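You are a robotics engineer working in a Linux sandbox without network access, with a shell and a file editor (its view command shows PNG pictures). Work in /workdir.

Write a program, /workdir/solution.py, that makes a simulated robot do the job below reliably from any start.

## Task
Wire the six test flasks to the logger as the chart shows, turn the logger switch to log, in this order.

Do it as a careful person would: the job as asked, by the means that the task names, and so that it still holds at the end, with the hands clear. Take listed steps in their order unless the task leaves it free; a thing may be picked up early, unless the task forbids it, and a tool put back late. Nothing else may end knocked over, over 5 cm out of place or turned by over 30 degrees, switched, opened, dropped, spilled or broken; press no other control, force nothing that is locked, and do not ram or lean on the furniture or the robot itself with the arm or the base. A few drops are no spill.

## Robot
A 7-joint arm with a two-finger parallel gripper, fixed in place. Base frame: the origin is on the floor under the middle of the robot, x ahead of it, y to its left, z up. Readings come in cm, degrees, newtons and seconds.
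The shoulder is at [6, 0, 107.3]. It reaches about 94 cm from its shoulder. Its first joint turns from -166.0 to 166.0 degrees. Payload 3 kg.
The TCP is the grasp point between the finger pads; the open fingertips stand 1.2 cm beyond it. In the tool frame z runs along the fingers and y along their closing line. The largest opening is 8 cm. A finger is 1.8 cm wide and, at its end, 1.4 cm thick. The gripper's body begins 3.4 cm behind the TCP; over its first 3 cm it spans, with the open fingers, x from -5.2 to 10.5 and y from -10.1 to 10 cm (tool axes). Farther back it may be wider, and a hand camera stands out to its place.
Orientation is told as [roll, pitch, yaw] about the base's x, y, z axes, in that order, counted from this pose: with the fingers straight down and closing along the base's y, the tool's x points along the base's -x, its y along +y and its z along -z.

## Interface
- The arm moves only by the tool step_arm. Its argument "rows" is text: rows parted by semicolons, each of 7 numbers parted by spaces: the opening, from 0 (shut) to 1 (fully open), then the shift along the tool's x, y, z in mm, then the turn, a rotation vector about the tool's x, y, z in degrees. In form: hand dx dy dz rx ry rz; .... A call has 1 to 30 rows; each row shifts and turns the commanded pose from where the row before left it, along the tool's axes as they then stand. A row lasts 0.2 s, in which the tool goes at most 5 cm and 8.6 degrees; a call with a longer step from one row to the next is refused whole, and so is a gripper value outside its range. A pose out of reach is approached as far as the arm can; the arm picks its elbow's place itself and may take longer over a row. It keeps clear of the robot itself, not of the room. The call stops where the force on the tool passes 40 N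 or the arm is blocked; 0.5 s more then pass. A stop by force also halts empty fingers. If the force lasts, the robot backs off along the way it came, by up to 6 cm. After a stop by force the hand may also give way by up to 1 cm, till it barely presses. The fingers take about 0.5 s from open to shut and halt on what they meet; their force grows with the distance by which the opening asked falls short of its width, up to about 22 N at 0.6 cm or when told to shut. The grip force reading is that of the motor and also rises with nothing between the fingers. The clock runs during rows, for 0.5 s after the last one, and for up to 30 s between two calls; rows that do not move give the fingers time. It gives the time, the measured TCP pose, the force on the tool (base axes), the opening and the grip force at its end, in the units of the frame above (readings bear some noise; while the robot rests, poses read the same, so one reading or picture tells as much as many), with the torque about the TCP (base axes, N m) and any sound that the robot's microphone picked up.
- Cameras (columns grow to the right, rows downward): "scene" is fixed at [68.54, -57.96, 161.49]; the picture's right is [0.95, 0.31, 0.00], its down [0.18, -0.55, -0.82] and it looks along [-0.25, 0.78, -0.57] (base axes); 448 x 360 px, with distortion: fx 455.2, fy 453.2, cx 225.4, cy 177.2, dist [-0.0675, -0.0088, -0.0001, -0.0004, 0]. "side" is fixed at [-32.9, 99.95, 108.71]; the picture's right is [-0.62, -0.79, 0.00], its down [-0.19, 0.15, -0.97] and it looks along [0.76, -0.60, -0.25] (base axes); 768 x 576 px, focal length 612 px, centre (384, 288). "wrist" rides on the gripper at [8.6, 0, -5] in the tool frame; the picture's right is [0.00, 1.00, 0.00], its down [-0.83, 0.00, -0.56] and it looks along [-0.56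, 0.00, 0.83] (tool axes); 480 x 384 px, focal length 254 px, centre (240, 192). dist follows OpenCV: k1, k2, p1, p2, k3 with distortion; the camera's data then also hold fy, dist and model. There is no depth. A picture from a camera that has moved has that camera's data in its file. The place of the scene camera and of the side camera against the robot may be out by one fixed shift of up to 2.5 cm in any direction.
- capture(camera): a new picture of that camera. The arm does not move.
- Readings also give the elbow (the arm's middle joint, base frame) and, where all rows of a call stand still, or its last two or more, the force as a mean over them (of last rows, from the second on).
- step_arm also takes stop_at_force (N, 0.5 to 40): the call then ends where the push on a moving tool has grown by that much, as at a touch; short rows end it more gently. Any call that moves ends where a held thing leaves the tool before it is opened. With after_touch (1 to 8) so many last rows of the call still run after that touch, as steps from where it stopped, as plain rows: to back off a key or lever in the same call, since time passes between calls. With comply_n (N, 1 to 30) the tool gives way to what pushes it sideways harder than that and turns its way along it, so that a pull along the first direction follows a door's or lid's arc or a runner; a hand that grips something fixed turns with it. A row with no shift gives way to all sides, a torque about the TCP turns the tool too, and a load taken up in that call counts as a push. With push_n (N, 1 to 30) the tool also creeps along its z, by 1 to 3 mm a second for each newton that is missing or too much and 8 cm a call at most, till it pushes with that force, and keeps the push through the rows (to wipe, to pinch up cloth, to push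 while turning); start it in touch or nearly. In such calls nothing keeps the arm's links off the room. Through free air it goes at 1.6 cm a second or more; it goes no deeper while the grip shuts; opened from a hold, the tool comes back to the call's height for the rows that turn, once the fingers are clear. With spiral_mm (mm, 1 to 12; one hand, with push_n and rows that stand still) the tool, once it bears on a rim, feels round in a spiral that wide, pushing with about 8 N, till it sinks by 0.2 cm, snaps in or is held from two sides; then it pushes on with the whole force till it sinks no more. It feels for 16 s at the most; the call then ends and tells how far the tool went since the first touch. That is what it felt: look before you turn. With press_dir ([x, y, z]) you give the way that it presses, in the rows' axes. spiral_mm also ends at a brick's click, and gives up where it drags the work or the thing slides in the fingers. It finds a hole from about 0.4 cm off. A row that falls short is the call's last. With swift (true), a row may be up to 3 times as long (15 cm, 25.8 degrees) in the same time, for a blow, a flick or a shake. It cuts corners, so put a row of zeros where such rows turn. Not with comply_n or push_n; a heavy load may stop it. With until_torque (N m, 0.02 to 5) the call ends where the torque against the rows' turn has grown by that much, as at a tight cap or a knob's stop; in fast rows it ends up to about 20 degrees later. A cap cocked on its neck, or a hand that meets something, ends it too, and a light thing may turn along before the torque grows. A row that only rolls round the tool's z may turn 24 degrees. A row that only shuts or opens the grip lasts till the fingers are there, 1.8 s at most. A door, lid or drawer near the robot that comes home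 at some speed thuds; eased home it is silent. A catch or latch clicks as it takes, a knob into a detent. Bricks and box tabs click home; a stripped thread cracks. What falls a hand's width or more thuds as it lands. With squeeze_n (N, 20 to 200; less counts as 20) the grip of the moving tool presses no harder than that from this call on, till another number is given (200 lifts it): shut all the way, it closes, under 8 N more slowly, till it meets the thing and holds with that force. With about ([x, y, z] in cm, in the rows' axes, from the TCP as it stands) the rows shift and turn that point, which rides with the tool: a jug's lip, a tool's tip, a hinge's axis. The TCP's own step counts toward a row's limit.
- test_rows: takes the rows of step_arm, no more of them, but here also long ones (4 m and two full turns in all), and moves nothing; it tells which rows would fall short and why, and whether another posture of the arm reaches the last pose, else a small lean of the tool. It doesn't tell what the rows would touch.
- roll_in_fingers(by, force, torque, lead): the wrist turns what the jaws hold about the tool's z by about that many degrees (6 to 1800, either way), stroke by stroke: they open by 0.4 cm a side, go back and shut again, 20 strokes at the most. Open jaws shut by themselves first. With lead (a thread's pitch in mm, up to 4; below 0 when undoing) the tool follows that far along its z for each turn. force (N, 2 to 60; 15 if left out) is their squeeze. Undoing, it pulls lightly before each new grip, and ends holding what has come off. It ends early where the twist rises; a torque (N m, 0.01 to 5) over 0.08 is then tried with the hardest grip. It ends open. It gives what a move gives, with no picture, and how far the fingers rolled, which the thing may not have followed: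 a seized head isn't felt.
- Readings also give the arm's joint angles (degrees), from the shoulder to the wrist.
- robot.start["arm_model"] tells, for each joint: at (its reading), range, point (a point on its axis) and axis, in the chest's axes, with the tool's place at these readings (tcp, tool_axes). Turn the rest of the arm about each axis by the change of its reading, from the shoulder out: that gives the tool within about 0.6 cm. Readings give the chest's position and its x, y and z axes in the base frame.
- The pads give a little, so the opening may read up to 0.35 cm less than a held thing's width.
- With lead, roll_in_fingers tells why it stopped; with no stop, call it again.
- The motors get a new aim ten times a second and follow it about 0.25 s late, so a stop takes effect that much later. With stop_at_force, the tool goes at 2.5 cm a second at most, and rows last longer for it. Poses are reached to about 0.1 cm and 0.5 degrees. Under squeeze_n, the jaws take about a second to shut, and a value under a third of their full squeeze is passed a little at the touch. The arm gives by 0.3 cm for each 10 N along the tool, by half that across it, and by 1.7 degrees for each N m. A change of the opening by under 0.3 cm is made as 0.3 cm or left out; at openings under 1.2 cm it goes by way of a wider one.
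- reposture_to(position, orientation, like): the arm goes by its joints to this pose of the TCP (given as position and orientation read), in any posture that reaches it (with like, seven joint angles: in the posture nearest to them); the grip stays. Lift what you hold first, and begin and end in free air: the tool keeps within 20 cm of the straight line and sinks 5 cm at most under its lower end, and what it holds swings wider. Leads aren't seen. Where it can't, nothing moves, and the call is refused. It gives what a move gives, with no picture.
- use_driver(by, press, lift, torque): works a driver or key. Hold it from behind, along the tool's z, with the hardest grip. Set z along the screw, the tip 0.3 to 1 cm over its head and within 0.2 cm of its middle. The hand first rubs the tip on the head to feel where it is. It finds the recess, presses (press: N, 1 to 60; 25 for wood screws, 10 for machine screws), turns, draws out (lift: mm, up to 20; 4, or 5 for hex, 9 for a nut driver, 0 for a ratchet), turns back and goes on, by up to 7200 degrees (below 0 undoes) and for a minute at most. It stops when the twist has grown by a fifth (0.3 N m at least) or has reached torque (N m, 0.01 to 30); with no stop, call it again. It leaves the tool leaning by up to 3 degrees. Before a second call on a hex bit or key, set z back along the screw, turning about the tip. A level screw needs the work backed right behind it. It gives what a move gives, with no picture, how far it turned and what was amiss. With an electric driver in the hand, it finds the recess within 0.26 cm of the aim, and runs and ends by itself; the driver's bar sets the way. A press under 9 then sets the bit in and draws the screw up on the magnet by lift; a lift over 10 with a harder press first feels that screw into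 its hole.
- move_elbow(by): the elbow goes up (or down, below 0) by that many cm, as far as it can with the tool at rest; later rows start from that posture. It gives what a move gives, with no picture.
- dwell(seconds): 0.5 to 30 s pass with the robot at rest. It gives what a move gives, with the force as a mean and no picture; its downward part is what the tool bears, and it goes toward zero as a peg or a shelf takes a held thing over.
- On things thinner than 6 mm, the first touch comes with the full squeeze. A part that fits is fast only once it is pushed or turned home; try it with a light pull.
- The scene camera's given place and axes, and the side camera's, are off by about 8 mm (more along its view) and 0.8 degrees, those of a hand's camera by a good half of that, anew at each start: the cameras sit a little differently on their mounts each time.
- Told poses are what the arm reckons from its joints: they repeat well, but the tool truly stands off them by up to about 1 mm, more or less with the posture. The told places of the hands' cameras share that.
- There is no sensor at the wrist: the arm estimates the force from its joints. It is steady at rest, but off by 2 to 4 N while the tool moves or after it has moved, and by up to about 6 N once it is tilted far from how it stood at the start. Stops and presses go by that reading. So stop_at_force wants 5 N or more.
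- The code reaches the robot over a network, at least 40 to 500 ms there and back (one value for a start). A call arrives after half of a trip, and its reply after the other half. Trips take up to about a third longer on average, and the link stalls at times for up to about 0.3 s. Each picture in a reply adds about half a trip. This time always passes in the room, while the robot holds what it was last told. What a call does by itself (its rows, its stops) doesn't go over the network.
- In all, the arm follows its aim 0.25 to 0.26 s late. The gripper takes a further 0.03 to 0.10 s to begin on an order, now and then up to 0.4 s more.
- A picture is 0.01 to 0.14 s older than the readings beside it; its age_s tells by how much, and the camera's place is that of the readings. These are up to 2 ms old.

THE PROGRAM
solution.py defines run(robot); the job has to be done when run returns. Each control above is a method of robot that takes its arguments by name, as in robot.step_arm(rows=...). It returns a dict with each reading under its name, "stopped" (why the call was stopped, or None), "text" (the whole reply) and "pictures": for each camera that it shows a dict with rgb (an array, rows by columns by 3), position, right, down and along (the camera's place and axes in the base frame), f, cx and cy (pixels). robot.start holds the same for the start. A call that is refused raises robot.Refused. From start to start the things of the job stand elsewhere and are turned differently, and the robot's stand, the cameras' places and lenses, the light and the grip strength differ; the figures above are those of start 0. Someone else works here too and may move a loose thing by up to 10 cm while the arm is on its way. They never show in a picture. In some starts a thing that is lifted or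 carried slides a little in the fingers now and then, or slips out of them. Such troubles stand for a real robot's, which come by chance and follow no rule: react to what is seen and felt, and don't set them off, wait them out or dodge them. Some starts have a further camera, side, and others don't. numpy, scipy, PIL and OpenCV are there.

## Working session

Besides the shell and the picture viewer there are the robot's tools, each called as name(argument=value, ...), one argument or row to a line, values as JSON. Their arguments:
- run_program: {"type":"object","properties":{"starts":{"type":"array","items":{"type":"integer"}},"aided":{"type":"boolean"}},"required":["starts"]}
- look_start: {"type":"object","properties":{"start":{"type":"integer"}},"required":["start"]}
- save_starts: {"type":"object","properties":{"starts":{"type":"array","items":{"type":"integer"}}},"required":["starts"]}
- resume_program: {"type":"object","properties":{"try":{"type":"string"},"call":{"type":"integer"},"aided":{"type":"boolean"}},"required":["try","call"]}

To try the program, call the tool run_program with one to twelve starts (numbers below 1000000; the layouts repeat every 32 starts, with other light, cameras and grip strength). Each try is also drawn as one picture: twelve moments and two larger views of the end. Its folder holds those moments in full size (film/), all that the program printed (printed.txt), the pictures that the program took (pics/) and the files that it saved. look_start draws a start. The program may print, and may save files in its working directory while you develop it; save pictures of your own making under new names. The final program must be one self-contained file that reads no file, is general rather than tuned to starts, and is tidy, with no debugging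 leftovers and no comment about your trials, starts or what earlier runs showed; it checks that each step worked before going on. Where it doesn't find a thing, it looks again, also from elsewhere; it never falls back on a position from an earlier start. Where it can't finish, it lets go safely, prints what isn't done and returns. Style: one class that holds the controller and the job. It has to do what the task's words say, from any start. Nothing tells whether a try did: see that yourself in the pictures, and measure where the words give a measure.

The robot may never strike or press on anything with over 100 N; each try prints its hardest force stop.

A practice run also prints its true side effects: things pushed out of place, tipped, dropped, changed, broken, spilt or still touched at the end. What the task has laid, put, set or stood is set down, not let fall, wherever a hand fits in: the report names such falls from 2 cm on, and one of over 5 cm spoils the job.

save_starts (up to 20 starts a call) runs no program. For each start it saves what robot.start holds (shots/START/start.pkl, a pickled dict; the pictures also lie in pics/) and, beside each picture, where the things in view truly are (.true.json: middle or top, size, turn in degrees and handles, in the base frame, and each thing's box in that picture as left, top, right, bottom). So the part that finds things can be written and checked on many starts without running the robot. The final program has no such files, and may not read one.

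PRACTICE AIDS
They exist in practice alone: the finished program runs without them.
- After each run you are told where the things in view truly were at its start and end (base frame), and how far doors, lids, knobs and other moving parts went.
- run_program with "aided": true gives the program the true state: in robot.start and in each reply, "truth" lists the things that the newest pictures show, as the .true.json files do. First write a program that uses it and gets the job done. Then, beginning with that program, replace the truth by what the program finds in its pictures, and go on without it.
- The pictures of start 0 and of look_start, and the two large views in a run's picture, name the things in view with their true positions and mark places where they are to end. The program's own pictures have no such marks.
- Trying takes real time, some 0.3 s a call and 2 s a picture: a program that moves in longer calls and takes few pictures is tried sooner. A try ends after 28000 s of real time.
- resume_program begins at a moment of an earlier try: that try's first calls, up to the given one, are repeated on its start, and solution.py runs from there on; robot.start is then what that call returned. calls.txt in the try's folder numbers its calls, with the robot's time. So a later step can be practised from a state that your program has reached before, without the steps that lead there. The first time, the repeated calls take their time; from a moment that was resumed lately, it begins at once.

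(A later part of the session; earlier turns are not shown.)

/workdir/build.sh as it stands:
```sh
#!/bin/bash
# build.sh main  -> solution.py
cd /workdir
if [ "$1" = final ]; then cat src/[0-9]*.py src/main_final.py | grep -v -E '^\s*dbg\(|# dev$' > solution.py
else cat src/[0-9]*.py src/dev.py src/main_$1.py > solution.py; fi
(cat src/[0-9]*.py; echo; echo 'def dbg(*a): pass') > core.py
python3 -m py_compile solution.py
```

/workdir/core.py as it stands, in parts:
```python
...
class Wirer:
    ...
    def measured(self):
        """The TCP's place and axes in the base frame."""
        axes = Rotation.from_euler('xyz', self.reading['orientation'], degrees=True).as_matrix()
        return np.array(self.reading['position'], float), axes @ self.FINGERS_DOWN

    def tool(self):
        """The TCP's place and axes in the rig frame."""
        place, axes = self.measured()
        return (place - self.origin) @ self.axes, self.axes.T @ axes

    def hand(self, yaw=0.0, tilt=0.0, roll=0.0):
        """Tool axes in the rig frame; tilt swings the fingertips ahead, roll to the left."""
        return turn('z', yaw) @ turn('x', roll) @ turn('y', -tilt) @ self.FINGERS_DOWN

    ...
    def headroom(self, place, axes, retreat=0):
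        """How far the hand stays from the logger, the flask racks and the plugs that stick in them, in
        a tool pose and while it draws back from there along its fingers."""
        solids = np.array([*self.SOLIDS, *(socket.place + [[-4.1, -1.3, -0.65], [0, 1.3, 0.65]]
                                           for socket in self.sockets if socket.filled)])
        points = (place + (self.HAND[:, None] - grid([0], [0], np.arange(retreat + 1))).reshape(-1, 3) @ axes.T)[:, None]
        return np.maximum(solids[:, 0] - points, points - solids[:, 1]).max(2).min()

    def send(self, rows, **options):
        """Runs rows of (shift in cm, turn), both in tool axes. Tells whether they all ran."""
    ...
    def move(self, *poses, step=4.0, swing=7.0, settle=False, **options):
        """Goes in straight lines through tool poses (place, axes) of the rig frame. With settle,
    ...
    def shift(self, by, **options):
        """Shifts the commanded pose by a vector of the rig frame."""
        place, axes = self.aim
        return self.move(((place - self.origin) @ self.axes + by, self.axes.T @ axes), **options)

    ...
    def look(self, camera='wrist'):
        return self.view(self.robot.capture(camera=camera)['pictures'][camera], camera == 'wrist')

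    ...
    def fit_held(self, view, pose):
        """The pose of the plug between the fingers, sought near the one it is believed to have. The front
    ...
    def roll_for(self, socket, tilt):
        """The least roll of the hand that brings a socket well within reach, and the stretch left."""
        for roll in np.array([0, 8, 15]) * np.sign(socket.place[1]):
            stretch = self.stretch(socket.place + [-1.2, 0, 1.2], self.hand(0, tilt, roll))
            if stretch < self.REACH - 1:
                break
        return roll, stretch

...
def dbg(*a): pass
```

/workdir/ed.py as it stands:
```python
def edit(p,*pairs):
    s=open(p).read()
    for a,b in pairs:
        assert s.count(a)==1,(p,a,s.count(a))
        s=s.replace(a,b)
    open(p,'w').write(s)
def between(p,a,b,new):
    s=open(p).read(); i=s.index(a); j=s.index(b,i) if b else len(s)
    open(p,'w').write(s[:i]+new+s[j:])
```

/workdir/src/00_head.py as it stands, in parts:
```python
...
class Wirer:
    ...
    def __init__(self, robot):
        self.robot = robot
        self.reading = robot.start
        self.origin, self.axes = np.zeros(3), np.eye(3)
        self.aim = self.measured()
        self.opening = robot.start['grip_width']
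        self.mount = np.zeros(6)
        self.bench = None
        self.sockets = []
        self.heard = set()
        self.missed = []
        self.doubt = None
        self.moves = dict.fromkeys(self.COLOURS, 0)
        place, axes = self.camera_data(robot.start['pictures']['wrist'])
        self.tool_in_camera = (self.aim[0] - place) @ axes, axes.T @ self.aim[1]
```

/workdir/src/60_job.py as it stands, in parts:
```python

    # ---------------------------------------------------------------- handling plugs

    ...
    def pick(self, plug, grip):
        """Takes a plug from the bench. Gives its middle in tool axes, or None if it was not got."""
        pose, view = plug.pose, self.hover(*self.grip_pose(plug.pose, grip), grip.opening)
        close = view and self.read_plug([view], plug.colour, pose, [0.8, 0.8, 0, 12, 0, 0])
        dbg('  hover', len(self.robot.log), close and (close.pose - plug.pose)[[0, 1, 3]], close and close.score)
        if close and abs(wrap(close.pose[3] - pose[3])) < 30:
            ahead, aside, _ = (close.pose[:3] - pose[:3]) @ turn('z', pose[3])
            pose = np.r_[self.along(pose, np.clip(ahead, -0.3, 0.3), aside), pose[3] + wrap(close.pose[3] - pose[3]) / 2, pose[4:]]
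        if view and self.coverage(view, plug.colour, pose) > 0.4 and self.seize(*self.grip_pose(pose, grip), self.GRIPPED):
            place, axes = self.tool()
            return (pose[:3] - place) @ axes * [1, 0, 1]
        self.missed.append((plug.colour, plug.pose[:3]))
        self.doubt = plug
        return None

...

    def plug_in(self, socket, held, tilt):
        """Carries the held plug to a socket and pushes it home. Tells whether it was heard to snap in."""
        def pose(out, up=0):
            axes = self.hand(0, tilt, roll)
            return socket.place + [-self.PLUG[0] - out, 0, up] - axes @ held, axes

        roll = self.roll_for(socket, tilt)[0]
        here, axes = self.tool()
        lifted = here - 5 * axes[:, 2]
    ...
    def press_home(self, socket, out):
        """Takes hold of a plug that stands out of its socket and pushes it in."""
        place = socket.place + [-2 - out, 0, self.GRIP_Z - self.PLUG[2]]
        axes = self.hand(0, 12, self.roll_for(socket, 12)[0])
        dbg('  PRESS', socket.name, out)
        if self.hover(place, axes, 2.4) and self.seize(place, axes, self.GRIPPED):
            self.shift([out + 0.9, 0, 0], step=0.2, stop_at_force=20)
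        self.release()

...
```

```bash
cd /workdir; python3 - <<'E'
from ed import *
J='src/60_job.py'
between(J,'    def plug_in(','    # ------','''    def push(self, home, axes):
        """Pushes the held plug to where the tool has it home. A pin that binds in its hole is pushed harder,
        and one that meets the rim feels for the hole. Tells whether the plug was heard to snap in."""
        self.heard.clear()
        self.move((home + [0.9, 0, 0], axes), step=0.2, stop_at_force=20)
        dbg('  push', self.tool()[0] - home, self.reading['force'], self.reading.get('heard'))
        if 'snap' not in self.heard and self.reading['grip_width'] > 1 and self.tool()[0][0] < home[0] - 0.8:
            self.send([(np.zeros(3), np.zeros(3))] * 5, push_n=20, spiral_mm=4, press_dir=axes[0].tolist())
            dbg('  SPIRAL', self.tool()[0] - home, self.reading['force'], self.reading.get('heard'))
            self.aim = self.measured()
        if 'snap' not in self.heard and self.reading['grip_width'] > 1 and self.tool()[0][0] > home[0] - 0.8:
            self.shift([-0.3, 0, 0], settle=True)
            self.shift([1.8, 0, 0], step=0.2, stop_at_force=30)
            dbg('  HARDER', self.tool()[0] - home, self.reading['force'], self.reading.get('heard'))
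        return 'snap' in self.heard

    def plug_in(self, socket, held, tilt):
        """Carries the held plug to a socket, sees how it sits in the fingers and pushes it home. Tells
        whether that worked. Where the hole has drawn the tool aside, later plugs aim there too."""
        def pose(out, up=0):
            axes = self.hand(0, tilt, roll)
            return socket.place + self.bias + [-self.PLUG[0] - out, 0, up] - axes @ held, axes

        roll = self.roll_for(socket, tilt)[0]
        here, axes = self.tool()
        lifted = here - 5 * axes[:, 2]
        over, level = pose(4, 3)
        self.move((lifted, axes), (np.r_[min(lifted[0], -10), (lifted[1] + over[1]) / 2, over[2]], level), (over, level), step=3)
        for _ in range(3):
            if not self.move(pose(3.2), step=1.5, settle=True) or abs(self.reading['grip_width'] - self.GRIPPED) > 0.25:
                dbg('  LOST', self.reading['grip_width'])
                return False
            place, axes = self.tool()
            believed = np.r_[place + axes @ (held * [1, 0, 1]), 0, 0, roll]
            seen = self.fit_held(self.look(), believed)
            dbg('  held', len(self.robot.log), (seen - believed)[[0, 1, 2, 4]], self.reading['grip_width'], np.rint(self.reading['joint angles']))
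            held, tilt = (seen[:3] - place) @ axes * [1, 0.5, 1], tilt - seen[4]
            if not -3 < tilt < 30 or self.headroom(*pose(0)) < -0.2:
                dbg('  ASKEW', tilt, self.headroom(*pose(0)))
                return False
            self.move(pose(2.0), step=1, settle=True)
            if self.push(*pose(0)):
                self.bias += np.clip(self.tool()[0] - pose(0)[0], -0.12, 0.12) * [0, 0.6, 0.4]
                return True
            self.shift([-2, 0, 0], step=0.5)
        return False

''')
edit(J,("""            self.shift([out + 0.9, 0, 0], step=0.2, stop_at_force=20)
""","""            self.push(place + [out, 0, 0], axes)
"""),("return (pose[:3] - place) @ axes * [1, 0, 1]","return (pose[:3] - place) @ axes * [1, 0, 1]"))
edit('src/00_head.py',("        self.bench = None\n","        self.bias = np.zeros(3)\n        self.bench = None\n"))
E
./build.sh job
```

```text
(no output)
```

run_program(
  starts=[57,58,59,60,63,34,39,41,44,50],
)

```text
start 57: the program ran to its end; ended at 553 s after 298 calls; force stops 0; side effects: none; picture: runs/016_start57/film.png
truly, at the start (base frame, cm): red lead middle [16.0, 52.9, 73.1]; red plug middle [9.8, 76.5, 73.6], turned -39.0 degrees; red plug middle [40.3, 51.3, 73.6], turned -39.0 degrees; yellow lead middle [20.9, 61.1, 73.2]; yellow plug middle [17.2, 80.1, 73.6], turned -43.0 degrees; yellow plug middle [40.0, 58.9, 73.6], turned -43.0 degrees; green lead middle [15.1, 59.5, 73.4]; green plug middle [16.2, 73.6, 73.7], turned -58.0 degrees; green plug middle [28.3, 54.5, 73.6], turned -57.0 degrees; blue lead middle [48.6, 26.9, 73.3]; blue plug middle [62.0, 22.2, 73.6], turned -58.0 degrees; blue plug middle [49.3, 40.9, 73.6], turned -58.0 degrees; white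 lead middle [50.7, 25.1, 73.3]; white plug middle [70.2, 23.4, 73.6], turned -47.0 degrees; white plug middle [46.9, 43.9, 73.6], turned -41.0 degrees; orange lead middle [42.4, 25.0, 72.8]
truly, at the end (base frame, cm): red lead middle [22.7, 60.7, 77.3]; red plug middle [22.2, 81.6, 88.0], turned -45.0 degrees; red plug middle [44.1, 59.7, 77.0], turned -45.0 degrees; yellow lead middle [29.3, 59.3, 78.3]; yellow plug middle [28.2, 75.6, 88.0], turned -45.0 degrees; yellow plug middle [46.9, 56.8, 77.0], turned -45.0 degrees; green lead middle [30.4, 59.9, 80.6]; green plug middle [34.2, 69.6, 88.0], turned -45.0 degrees; green plug middle [41.3, 62.5, 77.0], turned -45.0 degrees; blue lead middle [53.5, 37.5, 79.7]; blue plug middle [62.5, 41.3, 88.0], turned -45.0 degrees; blue plug middle [55.4, 48.4, 77.0], turned -45.0 degrees; white lead middle [52.1, 37.1, 78.5]; white plug middle [68.5, 35.3, 88.0], turned -45.0 degrees; white plug middle [49.8, 54.0, 77.0], turned -45.0 degrees; orange lead middle [55.6, 27.9, 77.7]
All six flasks are wired and the logger is switched to LOG.

start 58: the program ran to its end; ended at 401 s after 237 calls; force stops 1, the hardest at 40 N; side effects: none; picture: runs/016_start58/film.png
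truly, at the start (base frame, cm): red lead middle [31.3, 24.7, 71.8]; red plug middle [43.6, 45.7, 73.6], turned -85.0 degrees; red plug middle [46.7, 6.3, 73.6], turned -86.0 degrees; yellow lead middle [31.7, 26.9, 72.9]; yellow plug middle [43.7, 41.9, 73.6], turned -93.0 degrees; yellow plug middle [42.3, 10.8, 73.6], turned -93.0 degrees; green lead middle [39.4, 25.8, 73.3]; green plug middle [46.2, 38.2, 73.6], turned -82.0 degrees; green plug middle [49.3, 15.7, 73.6], turned -82.0 degrees; blue lead middle [38.5, -16.4, 73.3]; blue plug middle [45.7, -28.6, 73.6], turned -96.0 degrees; blue plug middle [48.2, -6.0, 73.6], turned -96.0 degrees; white lead middle [33.4, -16.2, 73.2]; white plug middle [42.9, -33.0, 73.6], turned -97.0 degrees; white plug middle [46.5, -2.1, 73.6], turned -97.0 degrees; orange lead middle [31.3, -17.8, 71.6]
truly, at the end (base frame, cm): red lead middle [44.0, 26.5, 77.3]; red plug middle [58.4, 42.0, 88.0], turned -90.0 degrees; red plug middle [58.4, 11.0, 77.0], turned -90.0 degrees; yellow lead middle [47.7, 21.0, 78.3]; yellow plug middle [58.4, 33.5, 88.0], turned -90.0 degrees; yellow plug middle [58.4, 7.0, 77.0], turned -90.0 degrees; green lead middle [48.9, 20.8, 80.6]; green plug middle [58.4, 25.0, 88.0], turned -90.0 degrees; green plug middle [58.4, 15.0, 77.0], turned -90.0 degrees; blue lead middle [48.9, -10.8, 80.4]; blue plug middle [58.4, -15.0, 88.0], turned -90.0 degrees; blue plug middle [58.4, -5.0, 77.0], turned -91.0 degrees; white lead middle [47.7, -11.1, 78.3]; white plug middle [58.4, -23.5, 88.0], turned -90.0 degrees; white plug middle [58.4, 3.0, 77.0], turned -90.0 degrees; orange lead middle [43.9, -17.1, 77.3]
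All six flasks are wired and the logger is switched to LOG.

start 59: the program ran to its end; ended at 378 s after 233 calls; force stops 0; side effects: none; picture: runs/016_start59/film.png
truly, at the start (base frame, cm): red lead middle [8.7, 44.6, 72.8]; red plug middle [9.3, 68.8, 73.6], turned -56.0 degrees; red plug middle [31.5, 36.2, 73.6], turned -56.0 degrees; yellow lead middle [14.1, 48.4, 73.2]; yellow plug middle [14.0, 67.7, 73.6], turned -54.0 degrees; yellow plug middle [32.4, 42.6, 73.6], turned -54.0 degrees; green lead middle [16.5, 48.8, 73.3]; green plug middle [14.8, 62.9, 73.6], turned -47.0 degrees; green plug middle [30.5, 46.4, 73.6], turned -47.0 degrees; blue lead middle [51.1, 18.2, 73.3]; blue plug middle [65.3, 17.8, 73.6], turned -39.0 degrees; blue plug middle [47.5, 32.0, 73.6], turned -39.0 degrees; white lead middle [47.3, 19.1, 73.2]; white plug middle [65.6, 12.8, 73.6], turned -55.0 degrees; white plug middle [47.9, 38.3, 73.6], turned -55.0 degrees; orange lead middle [46.1, 14.5, 73.2]
truly, at the end (base frame, cm): red lead middle [18.3, 51.1, 77.3]; red plug middle [18.7, 71.0, 88.0], turned -45.0 degrees; red plug middle [40.6, 49.1, 77.0], turned -45.0 degrees; yellow lead middle [25.9, 48.6, 78.3]; yellow plug middle [24.7, 65.0, 88.0], turned -45.0 degrees; yellow plug middle [43.4, 46.2, 77.0], turned -45.0 degrees; green lead middle [26.9, 49.3, 80.4]; green plug middle [30.7, 59.0, 88.0], turned -45.0 degrees; green plug middle [37.8, 51.9, 77.0], turned -45.0 degrees; blue lead middle [49.4, 26.9, 80.4]; blue plug middle [59.0, 30.7, 88.0], turned -45.0 degrees; blue plug middle [51.9, 37.7, 77.0], turned -45.0 degrees; white lead middle [48.6, 25.8, 78.2]; white plug middle [65.0, 24.7, 88.0], turned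 -45.0 degrees; white plug middle [46.2, 43.4, 77.0], turned -45.0 degrees; orange lead middle [50.4, 18.8, 77.3]
All six flasks are wired and the logger is switched to LOG.

start 60: the program ran to its end; ended at 661 s after 366 calls; force stops 0; side effects: none; picture: runs/016_start60/film.png
truly, at the start (base frame, cm): red lead middle [7.4, 57.1, 73.2]; red plug middle [6.4, 81.4, 73.6], turned -52.0 degrees; red plug middle [30.7, 50.5, 73.6], turned -55.0 degrees; yellow lead middle [16.0, 52.7, 73.3]; yellow plug middle [13.0, 71.2, 73.6], turned -44.0 degrees; yellow plug middle [35.7, 50.1, 73.6], turned -50.0 degrees; green lead middle [12.2, 58.5, 73.4]; green plug middle [10.1, 72.3, 73.6], turned -45.0 degrees; green plug middle [26.3, 57.0, 73.6], turned -45.0 degrees; blue lead middle [46.5, 31.4, 73.3]; blue plug middle [59.4, 25.5, 73.6], turned -61.0 degrees; blue plug middle [48.5, 45.4, 73.6], turned -61.0 degrees; white lead middle [46.4, 27.1, 73.2]; white plug middle [65.5, 24.5, 73.6], turned -44.0 degrees; white plug middle [43.1, 46.1, 73.6], turned -44.0 degrees; orange lead middle [38.1, 19.7, 71.3]
truly, at the end (base frame, cm): red lead middle [14.3, 63.9, 77.2]; red plug middle [15.1, 81.6, 88.0], turned -45.0 degrees; red plug middle [37.0, 59.7, 77.0], turned -45.0 degrees; yellow lead middle [21.6, 59.5, 78.1]; yellow plug middle [21.1, 75.6, 88.0], turned -45.0 degrees; yellow plug middle [39.9, 56.8, 77.0], turned -45.0 degrees; green lead middle [22.7, 61.9, 81.0]; green plug middle [27.1, 69.6, 88.0], turned -45.0 degrees; green plug middle [34.1, 62.4, 77.0], turned -45.0 degrees; blue lead middle [46.5, 37.5, 79.6]; blue plug middle [55.4, 41.3, 88.0], turned -45.0 degrees; blue plug middle [48.4, 48.4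, 77.0], turned -45.0 degrees; white lead middle [45.2, 37.1, 78.2]; white plug middle [61.4, 35.3, 88.0], turned -45.0 degrees; white plug middle [42.7, 54.0, 77.0], turned -45.0 degrees; orange lead middle [46.9, 29.4, 77.3]
All six flasks are wired and the logger is switched to LOG.

start 63: the program ran to its end; ended at 503 s after 243 calls; force stops 0; side effects: none; picture: runs/016_start63/film.png
truly, at the start (base frame, cm): red lead middle [8.3, 44.6, 72.5]; red plug middle [1.5, 67.9, 73.6], turned -38.0 degrees; red plug middle [32.6, 43.5, 73.6], turned -38.0 degrees; yellow lead middle [10.8, 47.4, 73.2]; yellow plug middle [5.7, 66.0, 73.6], turned -39.0 degrees; yellow plug middle [30.0, 46.6, 73.6], turned -39.0 degrees; green lead middle [14.2, 50.1, 73.3]; green plug middle [10.2, 63.7, 73.6], turned -37.0 degrees; green plug middle [28.4, 50.0, 73.6], turned -37.0 degrees; blue lead middle [42.4, 18.8, 73.4]; blue plug middle [55.9, 17.3, 73.7], turned -42.0 degrees; blue plug middle [41.9, 32.0, 73.7], turned -56.0 degrees; white lead middle [44.0, 22.4, 73.2]; white plug middle [61.7, 15.5, 73.6], turned -55.0 degrees; white plug middle [45.1, 41.7, 73.6], turned -56.0 degrees; orange lead middle [40.6, 17.0, 73.2]
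truly, at the end (base frame, cm): red lead middle [15.6, 53.7, 77.2]; red plug middle [15.1, 74.5, 88.0], turned -45.0 degrees; red plug middle [37.1, 52.6, 77.0], turned -45.0 degrees; yellow lead middle [22.2, 51.9, 78.7]; yellow plug middle [21.1, 68.5, 88.0], turned -45.0 degrees; yellow plug middle [39.9, 49.8, 77.0], turned -45.0 degrees; green lead middle [23.4, 52.8, 80.6]; green plug middle [27.1, 62.5, 88.0], turned -45.0 degrees; green plug middle [34.2, 55.4, 77.0], turned -45.0 degrees; blue lead middle [46.3, 30.4, 79.8]; blue plug middle [55.4, 34.2, 88.0], turned -45.0 degrees; blue plug middle [48.4, 41.3, 77.0], turned -45.0 degrees; white lead middle [45.0, 29.9, 78.5]; white plug middle [61.4, 28.2, 88.0], turned -45.0 degrees; white plug middle [42.7, 47.0, 77.0], turned -45.0 degrees; orange lead middle [46.7, 22.5, 77.3]
All six flasks are wired and the logger is switched to LOG.

start 34: the program ran to its end; ended at 413 s after 240 calls; force stops 0; side effects: none; picture: runs/016_start34/film.png
truly, at the start (base frame, cm): red lead middle [36.9, 32.8, 72.0]; red plug middle [52.1, 51.5, 73.6], turned -93.0 degrees; red plug middle [49.7, 12.0, 73.6], turned -94.0 degrees; yellow lead middle [40.2, 29.9, 73.2]; yellow plug middle [47.6, 47.7, 73.6], turned -76.0 degrees; yellow plug middle [54.9, 17.5, 73.6], turned -76.0 degrees; green lead middle [49.2, 34.5, 73.3]; green plug middle [56.9, 46.4, 73.6], turned -86.0 degrees; green plug middle [58.4, 23.7, 73.6], turned -86.0 degrees; blue lead middle [48.5, -12.4, 73.3]; blue plug middle [55.0, -25.0, 73.6], turned -100.0 degrees; blue plug middle [58.7, -2.6, 73.7], turned -100.0 degrees; white lead middle [39.1, -12.2, 73.2]; white plug middle [47.7, -29.4, 73.6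], turned -100.0 degrees; white plug middle [52.9, 1.2, 73.6], turned -100.0 degrees; orange lead middle [57.1, -18.2, 73.2]
truly, at the end (base frame, cm): red lead middle [49.2, 32.7, 77.1]; red plug middle [63.4, 47.0, 88.0], turned -90.0 degrees; red plug middle [63.4, 16.0, 77.0], turned -90.0 degrees; yellow lead middle [52.7, 26.1, 78.3]; yellow plug middle [63.4, 38.5, 88.0], turned -90.0 degrees; yellow plug middle [63.4, 12.0, 77.0], turned -90.0 degrees; green lead middle [53.9, 25.8, 80.5]; green plug middle [63.4, 30.0, 88.0], turned -90.0 degrees; green plug middle [63.4, 20.0, 77.0], turned -90.0 degrees; blue lead middle [54.8, -6.6, 79.3]; blue plug middle [63.4, -10.0, 88.0], turned -90.0 degrees; blue plug middle [63.4, 0.0, 77.0], turned -90.0 degrees; white lead middle [53.7, -5.8, 77.6]; white plug middle [63.4, -18.5, 88.0], turned -90.0 degrees; white plug middle [63.4, 8.0, 77.0], turned -90.0 degrees; orange lead middle [55.8, -16.5, 78.7]
All six flasks are wired and the logger is switched to LOG.

start 39: the program ran to its end; ended at 431 s after 258 calls; force stops 0; side effects: none; picture: runs/016_start39/film.png
truly, at the start (base frame, cm): red lead middle [39.3, 31.5, 73.2]; red plug middle [49.7, 50.5, 73.6], turned -82.0 degrees; red plug middle [55.3, 11.4, 73.6], turned -82.0 degrees; yellow lead middle [46.8, 33.4, 73.2]; yellow plug middle [57.4, 49.3, 73.6], turned -86.0 degrees; yellow plug middle [58.5, 18.3, 73.6], turned -88.0 degrees; green lead middle [43.7, 32.7, 73.4]; green plug middle [53.9, 42.0, 73.6], turned -105.0 degrees; green plug middle [49.8, 19.4, 73.7], turned -105.0 degrees; blue lead middle [50.9, -11.0, 73.3]; blue plug middle [56.3, -24.1, 73.6], turned -104.0 degrees; blue plug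 middle [61.8, -2.0, 73.6], turned -104.0 degrees; white lead middle [45.5, -12.7, 73.2]; white plug middle [56.9, -28.3, 73.6], turned -90.0 degrees; white plug middle [56.9, 2.8, 73.6], turned -90.0 degrees; orange lead middle [34.0, -10.3, 70.2]
truly, at the end (base frame, cm): red lead middle [50.2, 32.4, 76.9]; red plug middle [63.4, 47.0, 88.0], turned -90.0 degrees; red plug middle [63.3, 16.0, 77.0], turned -89.0 degrees; yellow lead middle [52.7, 26.4, 78.2]; yellow plug middle [63.4, 38.5, 88.0], turned -90.0 degrees; yellow plug middle [63.4, 12.0, 77.0], turned -90.0 degrees; green lead middle [53.9, 25.9, 80.5]; green plug middle [63.4, 30.0, 88.0], turned -90.0 degrees; green plug middle [63.4, 20.0, 77.0], turned -90.0 degrees; blue lead middle [54.4, -6.3, 79.6]; blue plug middle [63.4, -10.0, 88.0], turned -90.0 degrees; blue plug middle [63.4, 0.0, 77.0], turned -90.0 degrees; white lead middle [53.2, -5.6, 78.1]; white plug middle [63.4, -18.5, 88.0], turned -91.0 degrees; white plug middle [63.4, 8.0, 77.0], turned -90.0 degrees; orange lead middle [48.9, -11.5, 77.3]
All six flasks are wired and the logger is switched to LOG.

start 41: the program ran to its end; ended at 344 s after 219 calls; force stops 1, the hardest at 41 N; side effects: none; picture: runs/016_start41/film.png
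truly, at the start (base frame, cm): red lead middle [50.9, 30.9, 71.5]; red plug middle [63.1, 51.8, 73.6], turned -86.0 degrees; red plug middle [66.1, 12.4, 73.6], turned -86.0 degrees; yellow lead middle [56.3, 32.2, 73.2]; yellow plug middle [67.3, 48.1, 73.6], turned -88.0 degrees; yellow plug middle [68.1, 17.0, 73.6], turned -88.0 degrees; green lead middle [60.0, 33.8, 73.3]; green plug middle [70.9, 42.9, 73.6], turned -103.0 degrees; green plug middle [65.6, 20.8, 73.6], turned -103.0 degrees; blue lead middle [61.2, -13.1, 73.3]; blue plug middle [70.8, -23.5, 73.6], turned -84.0 degrees; blue plug middle [68.4, -0.9, 73.6], turned -84.0 degrees; white lead middle [58.4, -12.3, 73.2]; white plug middle [69.3, -28.2, 73.6], turned -92.0 degrees; white plug middle [70.2, 2.9, 73.6], turned -92.0 degrees; orange lead middle [52.1, -18.0, 72.6]
truly, at the end (base frame, cm): red lead middle [64.0, 31.8, 77.4]; red plug middle [78.4, 47.0, 88.0], turned -90.0 degrees; red plug middle [78.4, 16.0, 77.0], turned -90.0 degrees; yellow lead middle [67.8, 26.2, 78.3]; yellow plug middle [78.4, 38.5, 88.0], turned -90.0 degrees; yellow plug middle [78.4, 12.0, 77.0], turned -90.0 degrees; green lead middle [68.9, 25.8, 80.6]; green plug middle [78.4, 30.0, 88.0], turned -90.0 degrees; green plug middle [78.4, 20.0, 77.0], turned -90.0 degrees; blue lead middle [68.9, -5.9, 80.5]; blue plug middle [78.4, -10.0, 88.0], turned -90.0 degrees; blue plug middle [78.4, 0.0, 77.0], turned -90.0 degrees; white lead middle [67.7, -6.1, 78.3]; white plug middle [78.4, -18.5, 88.0], turned -90.0 degrees; white plug middle [78.4, 8.0, 77.0], turned -90.0 degrees; orange lead middle [64.2, -13.1, 77.2]
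All six flasks are wired and the logger is switched to LOG.

start 44: the program ran to its end; ended at 515 s after 259 calls; force stops 0; side effects: none; picture: runs/016_start44/film.png
truly, at the start (base frame, cm): red lead middle [33.4, 26.9, 73.0]; red plug middle [45.7, 47.8, 73.6], turned -85.0 degrees; red plug middle [49.3, 8.5, 73.6], turned -85.0 degrees; yellow lead middle [35.1, 31.6, 73.2]; yellow plug middle [50.0, 43.9, 73.6], turned -104.0 degrees; yellow plug middle [42.3, 13.7, 73.6], turned -104.0 degrees; green lead middle [39.7, 24.3, 73.3]; green plug middle [43.8, 37.8, 73.6], turned -70.0 degrees; green plug middle [51.5, 16.5, 73.6], turned -70.0 degrees; blue lead middle [41.2, -15.2, 73.3]; blue plug middle [46.8, -28.2, 73.6], turned -104.0 degrees; blue plug middle [52.2, -6.2, 73.6], turned -104.0 degrees; white lead middle [38.3, -17.6, 73.2]; white plug middle [49.0, -33.7, 73.6], turned -92.0 degrees; white plug middle [50.3, -2.6, 73.6], turned -92.0 degrees; orange lead middle [36.2, -18.3, 73.2]
truly, at the end (base frame, cm): red lead middle [44.8, 28.4, 76.8]; red plug middle [58.4, 42.0, 88.0], turned -90.0 degrees; red plug middle [58.4, 11.0, 77.0], turned -90.0 degrees; yellow lead middle [53.7, 19.1, 81.8]; yellow plug middle [58.4, 33.5, 88.0], turned -89.0 degrees; yellow plug middle [58.4, 7.0, 77.0], turned -90.0 degrees; green lead middle [48.8, 20.7, 80.5]; green plug middle [58.0, 25.0, 88.0], turned -91.0 degrees; green plug middle [58.4, 15.0, 77.0], turned -90.0 degrees; blue lead middle [49.3, -11.2, 79.7]; blue plug middle [58.4, -15.0, 88.0], turned -90.0 degrees; blue plug middle [58.4, -5.0, 77.0], turned -90.0 degrees; white lead middle [48.1, -10.7, 78.4]; white plug middle [58.4, -23.5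, 88.0], turned -90.0 degrees; white plug middle [58.4, 3.0, 77.0], turned -90.0 degrees; orange lead middle [43.9, -17.6, 77.3]
All six flasks are wired and the logger is switched to LOG.

start 50: the program ran to its end; ended at 471 s after 241 calls; force stops 0; side effects: none; picture: runs/016_start50/film.png
truly, at the start (base frame, cm): red lead middle [20.4, 46.0, 72.0]; red plug middle [10.9, 70.9, 73.6], turned -21.0 degrees; red plug middle [42.3, 46.4, 73.6], turned -30.0 degrees; yellow lead middle [23.0, 46.0, 73.2]; yellow plug middle [23.1, 65.3, 73.6], turned -54.0 degrees; yellow plug middle [41.2, 40.0, 73.6], turned -53.0 degrees; green lead middle [33.7, 52.1, 73.3]; green plug middle [29.1, 64.9, 73.6], turned -32.0 degrees; green plug middle [48.5, 53.1, 73.6], turned -34.0 degrees; blue lead middle [55.3, 26.1, 73.3]; blue plug middle [68.8, 21.9, 73.6], turned -54.0 degrees; blue plug middle [55.4, 40.2, 73.6], turned -54.0 degrees; white lead middle [52.1, 21.8, 73.2]; white plug middle [70.9, 17.5, 73.6], turned -49.0 degrees; white plug middle [50.6, 41.0, 73.6], turned -49.0 degrees; orange lead middle [52.4, 20.2, 73.2]
truly, at the end (base frame, cm): red lead middle [28.2, 57.4, 77.9]; red plug middle [25.7, 78.1, 88.0], turned -45.0 degrees; red plug middle [47.7, 56.1, 77.0], turned -45.0 degrees; yellow lead middle [32.4, 55.5, 78.4]; yellow plug middle [31.7, 72.0, 88.0], turned -45.0 degrees; yellow plug middle [50.5, 53.3, 77.0], turned -45.0 degrees; green lead middle [33.4, 56.7, 80.8]; green plug middle [37.7, 66.0, 88.0], turned -45.0 degrees; green plug middle [44.8, 59.0, 77.0], turned -45.0 degrees; blue lead middle [56.4, 34.0, 80.5]; blue plug middle [66.0, 37.8, 88.0], turned -45.0 degrees; blue plug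 middle [59.0, 44.8, 77.0], turned -45.0 degrees; white lead middle [55.6, 33.0, 78.3]; white plug middle [72.0, 31.7, 88.0], turned -45.0 degrees; white plug middle [53.3, 50.5, 77.0], turned -45.0 degrees; orange lead middle [57.1, 26.2, 77.3]
All six flasks are wired and the logger is switched to LOG.
```

```bash
cd /workdir; ls; wc -l src/*; python3 summ.py 016 22 | head -150
```

```text
D.pkl
H.pkl
I.pkl
K.pkl
S.pkl
__pycache__
ba0.pkl
ba0.py
build.sh
coarse0.py
core.py
ed.py
fix0.pkl
good_015_dev.py
lib0.py
mkresume.py
mont.py
pics
rp.py
runs
shots
show.py
solution.py
src
start0
summ.py
t1.py
t10.py
t11.py
t12.py
t13.py
t14.py
t15.py
t16.py
t17.py
t18.py
t19.py
t2.py
t20.py
t21.py
t22.py
t23.py
t24.py
t25.py
t3.py
t4.py
t5.py
t6.py
t7.py
t8.py
t9.py
v
  100 src/00_head.py
  107 src/10_motion.py
   56 src/20_camera.py
  174 src/30_rig.py
   92 src/35_chart.py
  144 src/40_plugs.py
   44 src/45_held.py
   22 src/47_cables.py
  216 src/50_plan.py
  339 src/60_job.py
   26 src/dev.py
   71 src/main_first.py
    7 src/main_job.py
   18 src/main_probe.py
   11 src/main_resume.py
   12 src/main_survey.py
 1439 total
016_start34 ['RESULT [] tries 12 moves 2'] ok
016_start39 ['RESULT [] tries 13 moves 2'] ok
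     @94 yellow 3 t0: BAD GRIP 2.36 0.4
     @94 STEREO 106 yellow [-6.15 8.28 0.68 1.61 -2.73 0. ] 0.73
016_start41 ['RESULT [] tries 12 moves 0'] ok
     @139 red A t0: [stop #152] 7: F at 41 N (the
     @139 red A t0: HARDER [0.11 0.04 0.05] [-2.5, -2.2, -1.6] snap
016_start44 ['RESULT [] tries 12 moves 3'] ok
     @77 white 4 t0: SPIRAL [-0.05 -0.05 0.21] [-2.2, 0.8, -1.2] snap
     @178 green C t0: HARDER [-0.19 0. -0. ] [-6.5, 0.2, 3.8] snap
016_start50 ['RESULT [] tries 12 moves 2'] ok
016_start57 ['RESULT [] tries 13 moves 4'] ok
     @62 orange 5 t0: hover 65 None None
     @62 orange 5 t0: BAD GRIP 1.72 -0.03
     @62 STEREO 75 orange [-16.28 -2.19 0.91 -1. -9. 0. ] 0.63
     @157 STEREO 163 orange [-20.98 -0.09 0.92 3.98 4.83 0. ] 0.62
     @165 orange 5 t1: hover 168 None None
     @210 red A t0: HARDER [0.31 0.01 0.09] [-4.1, -6.2, 2.8] snap
     @257 STEREO 263 orange None None
016_start58 ['RESULT [] tries 12 moves 1'] ok
     @110 blue 6 t0: [stop #123] 8: F at 40 N (the
     @110 blue 6 t0: HARDER [0.03 0.1 0.05] [-0.2, 2.1, 1.0] snap
016_start59 ['RESULT [] tries 12 moves 1'] ok
016_start60 ['RESULT [] tries 12 moves 13'] ok
     @158 yellow 3 t0 cost 0.83
     TOW green: SNAGGED [-19.82 27.96 3.07] [3.5, 0.0, -0.3]
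     TOW green: SNAGGED [-21.27 23.66 3.22] [4.6, 1.2, 0.1]
     TOW green: SNAGGED [-22.39 24.87 2.57] [2.6, 0.2, 3.9]
     TOW green: SNAGGED [-22.11 21.88 3.13] [3.7, 1.8, -0.1]
016_start63 ['RESULT [] tries 12 moves 2'] ok
```

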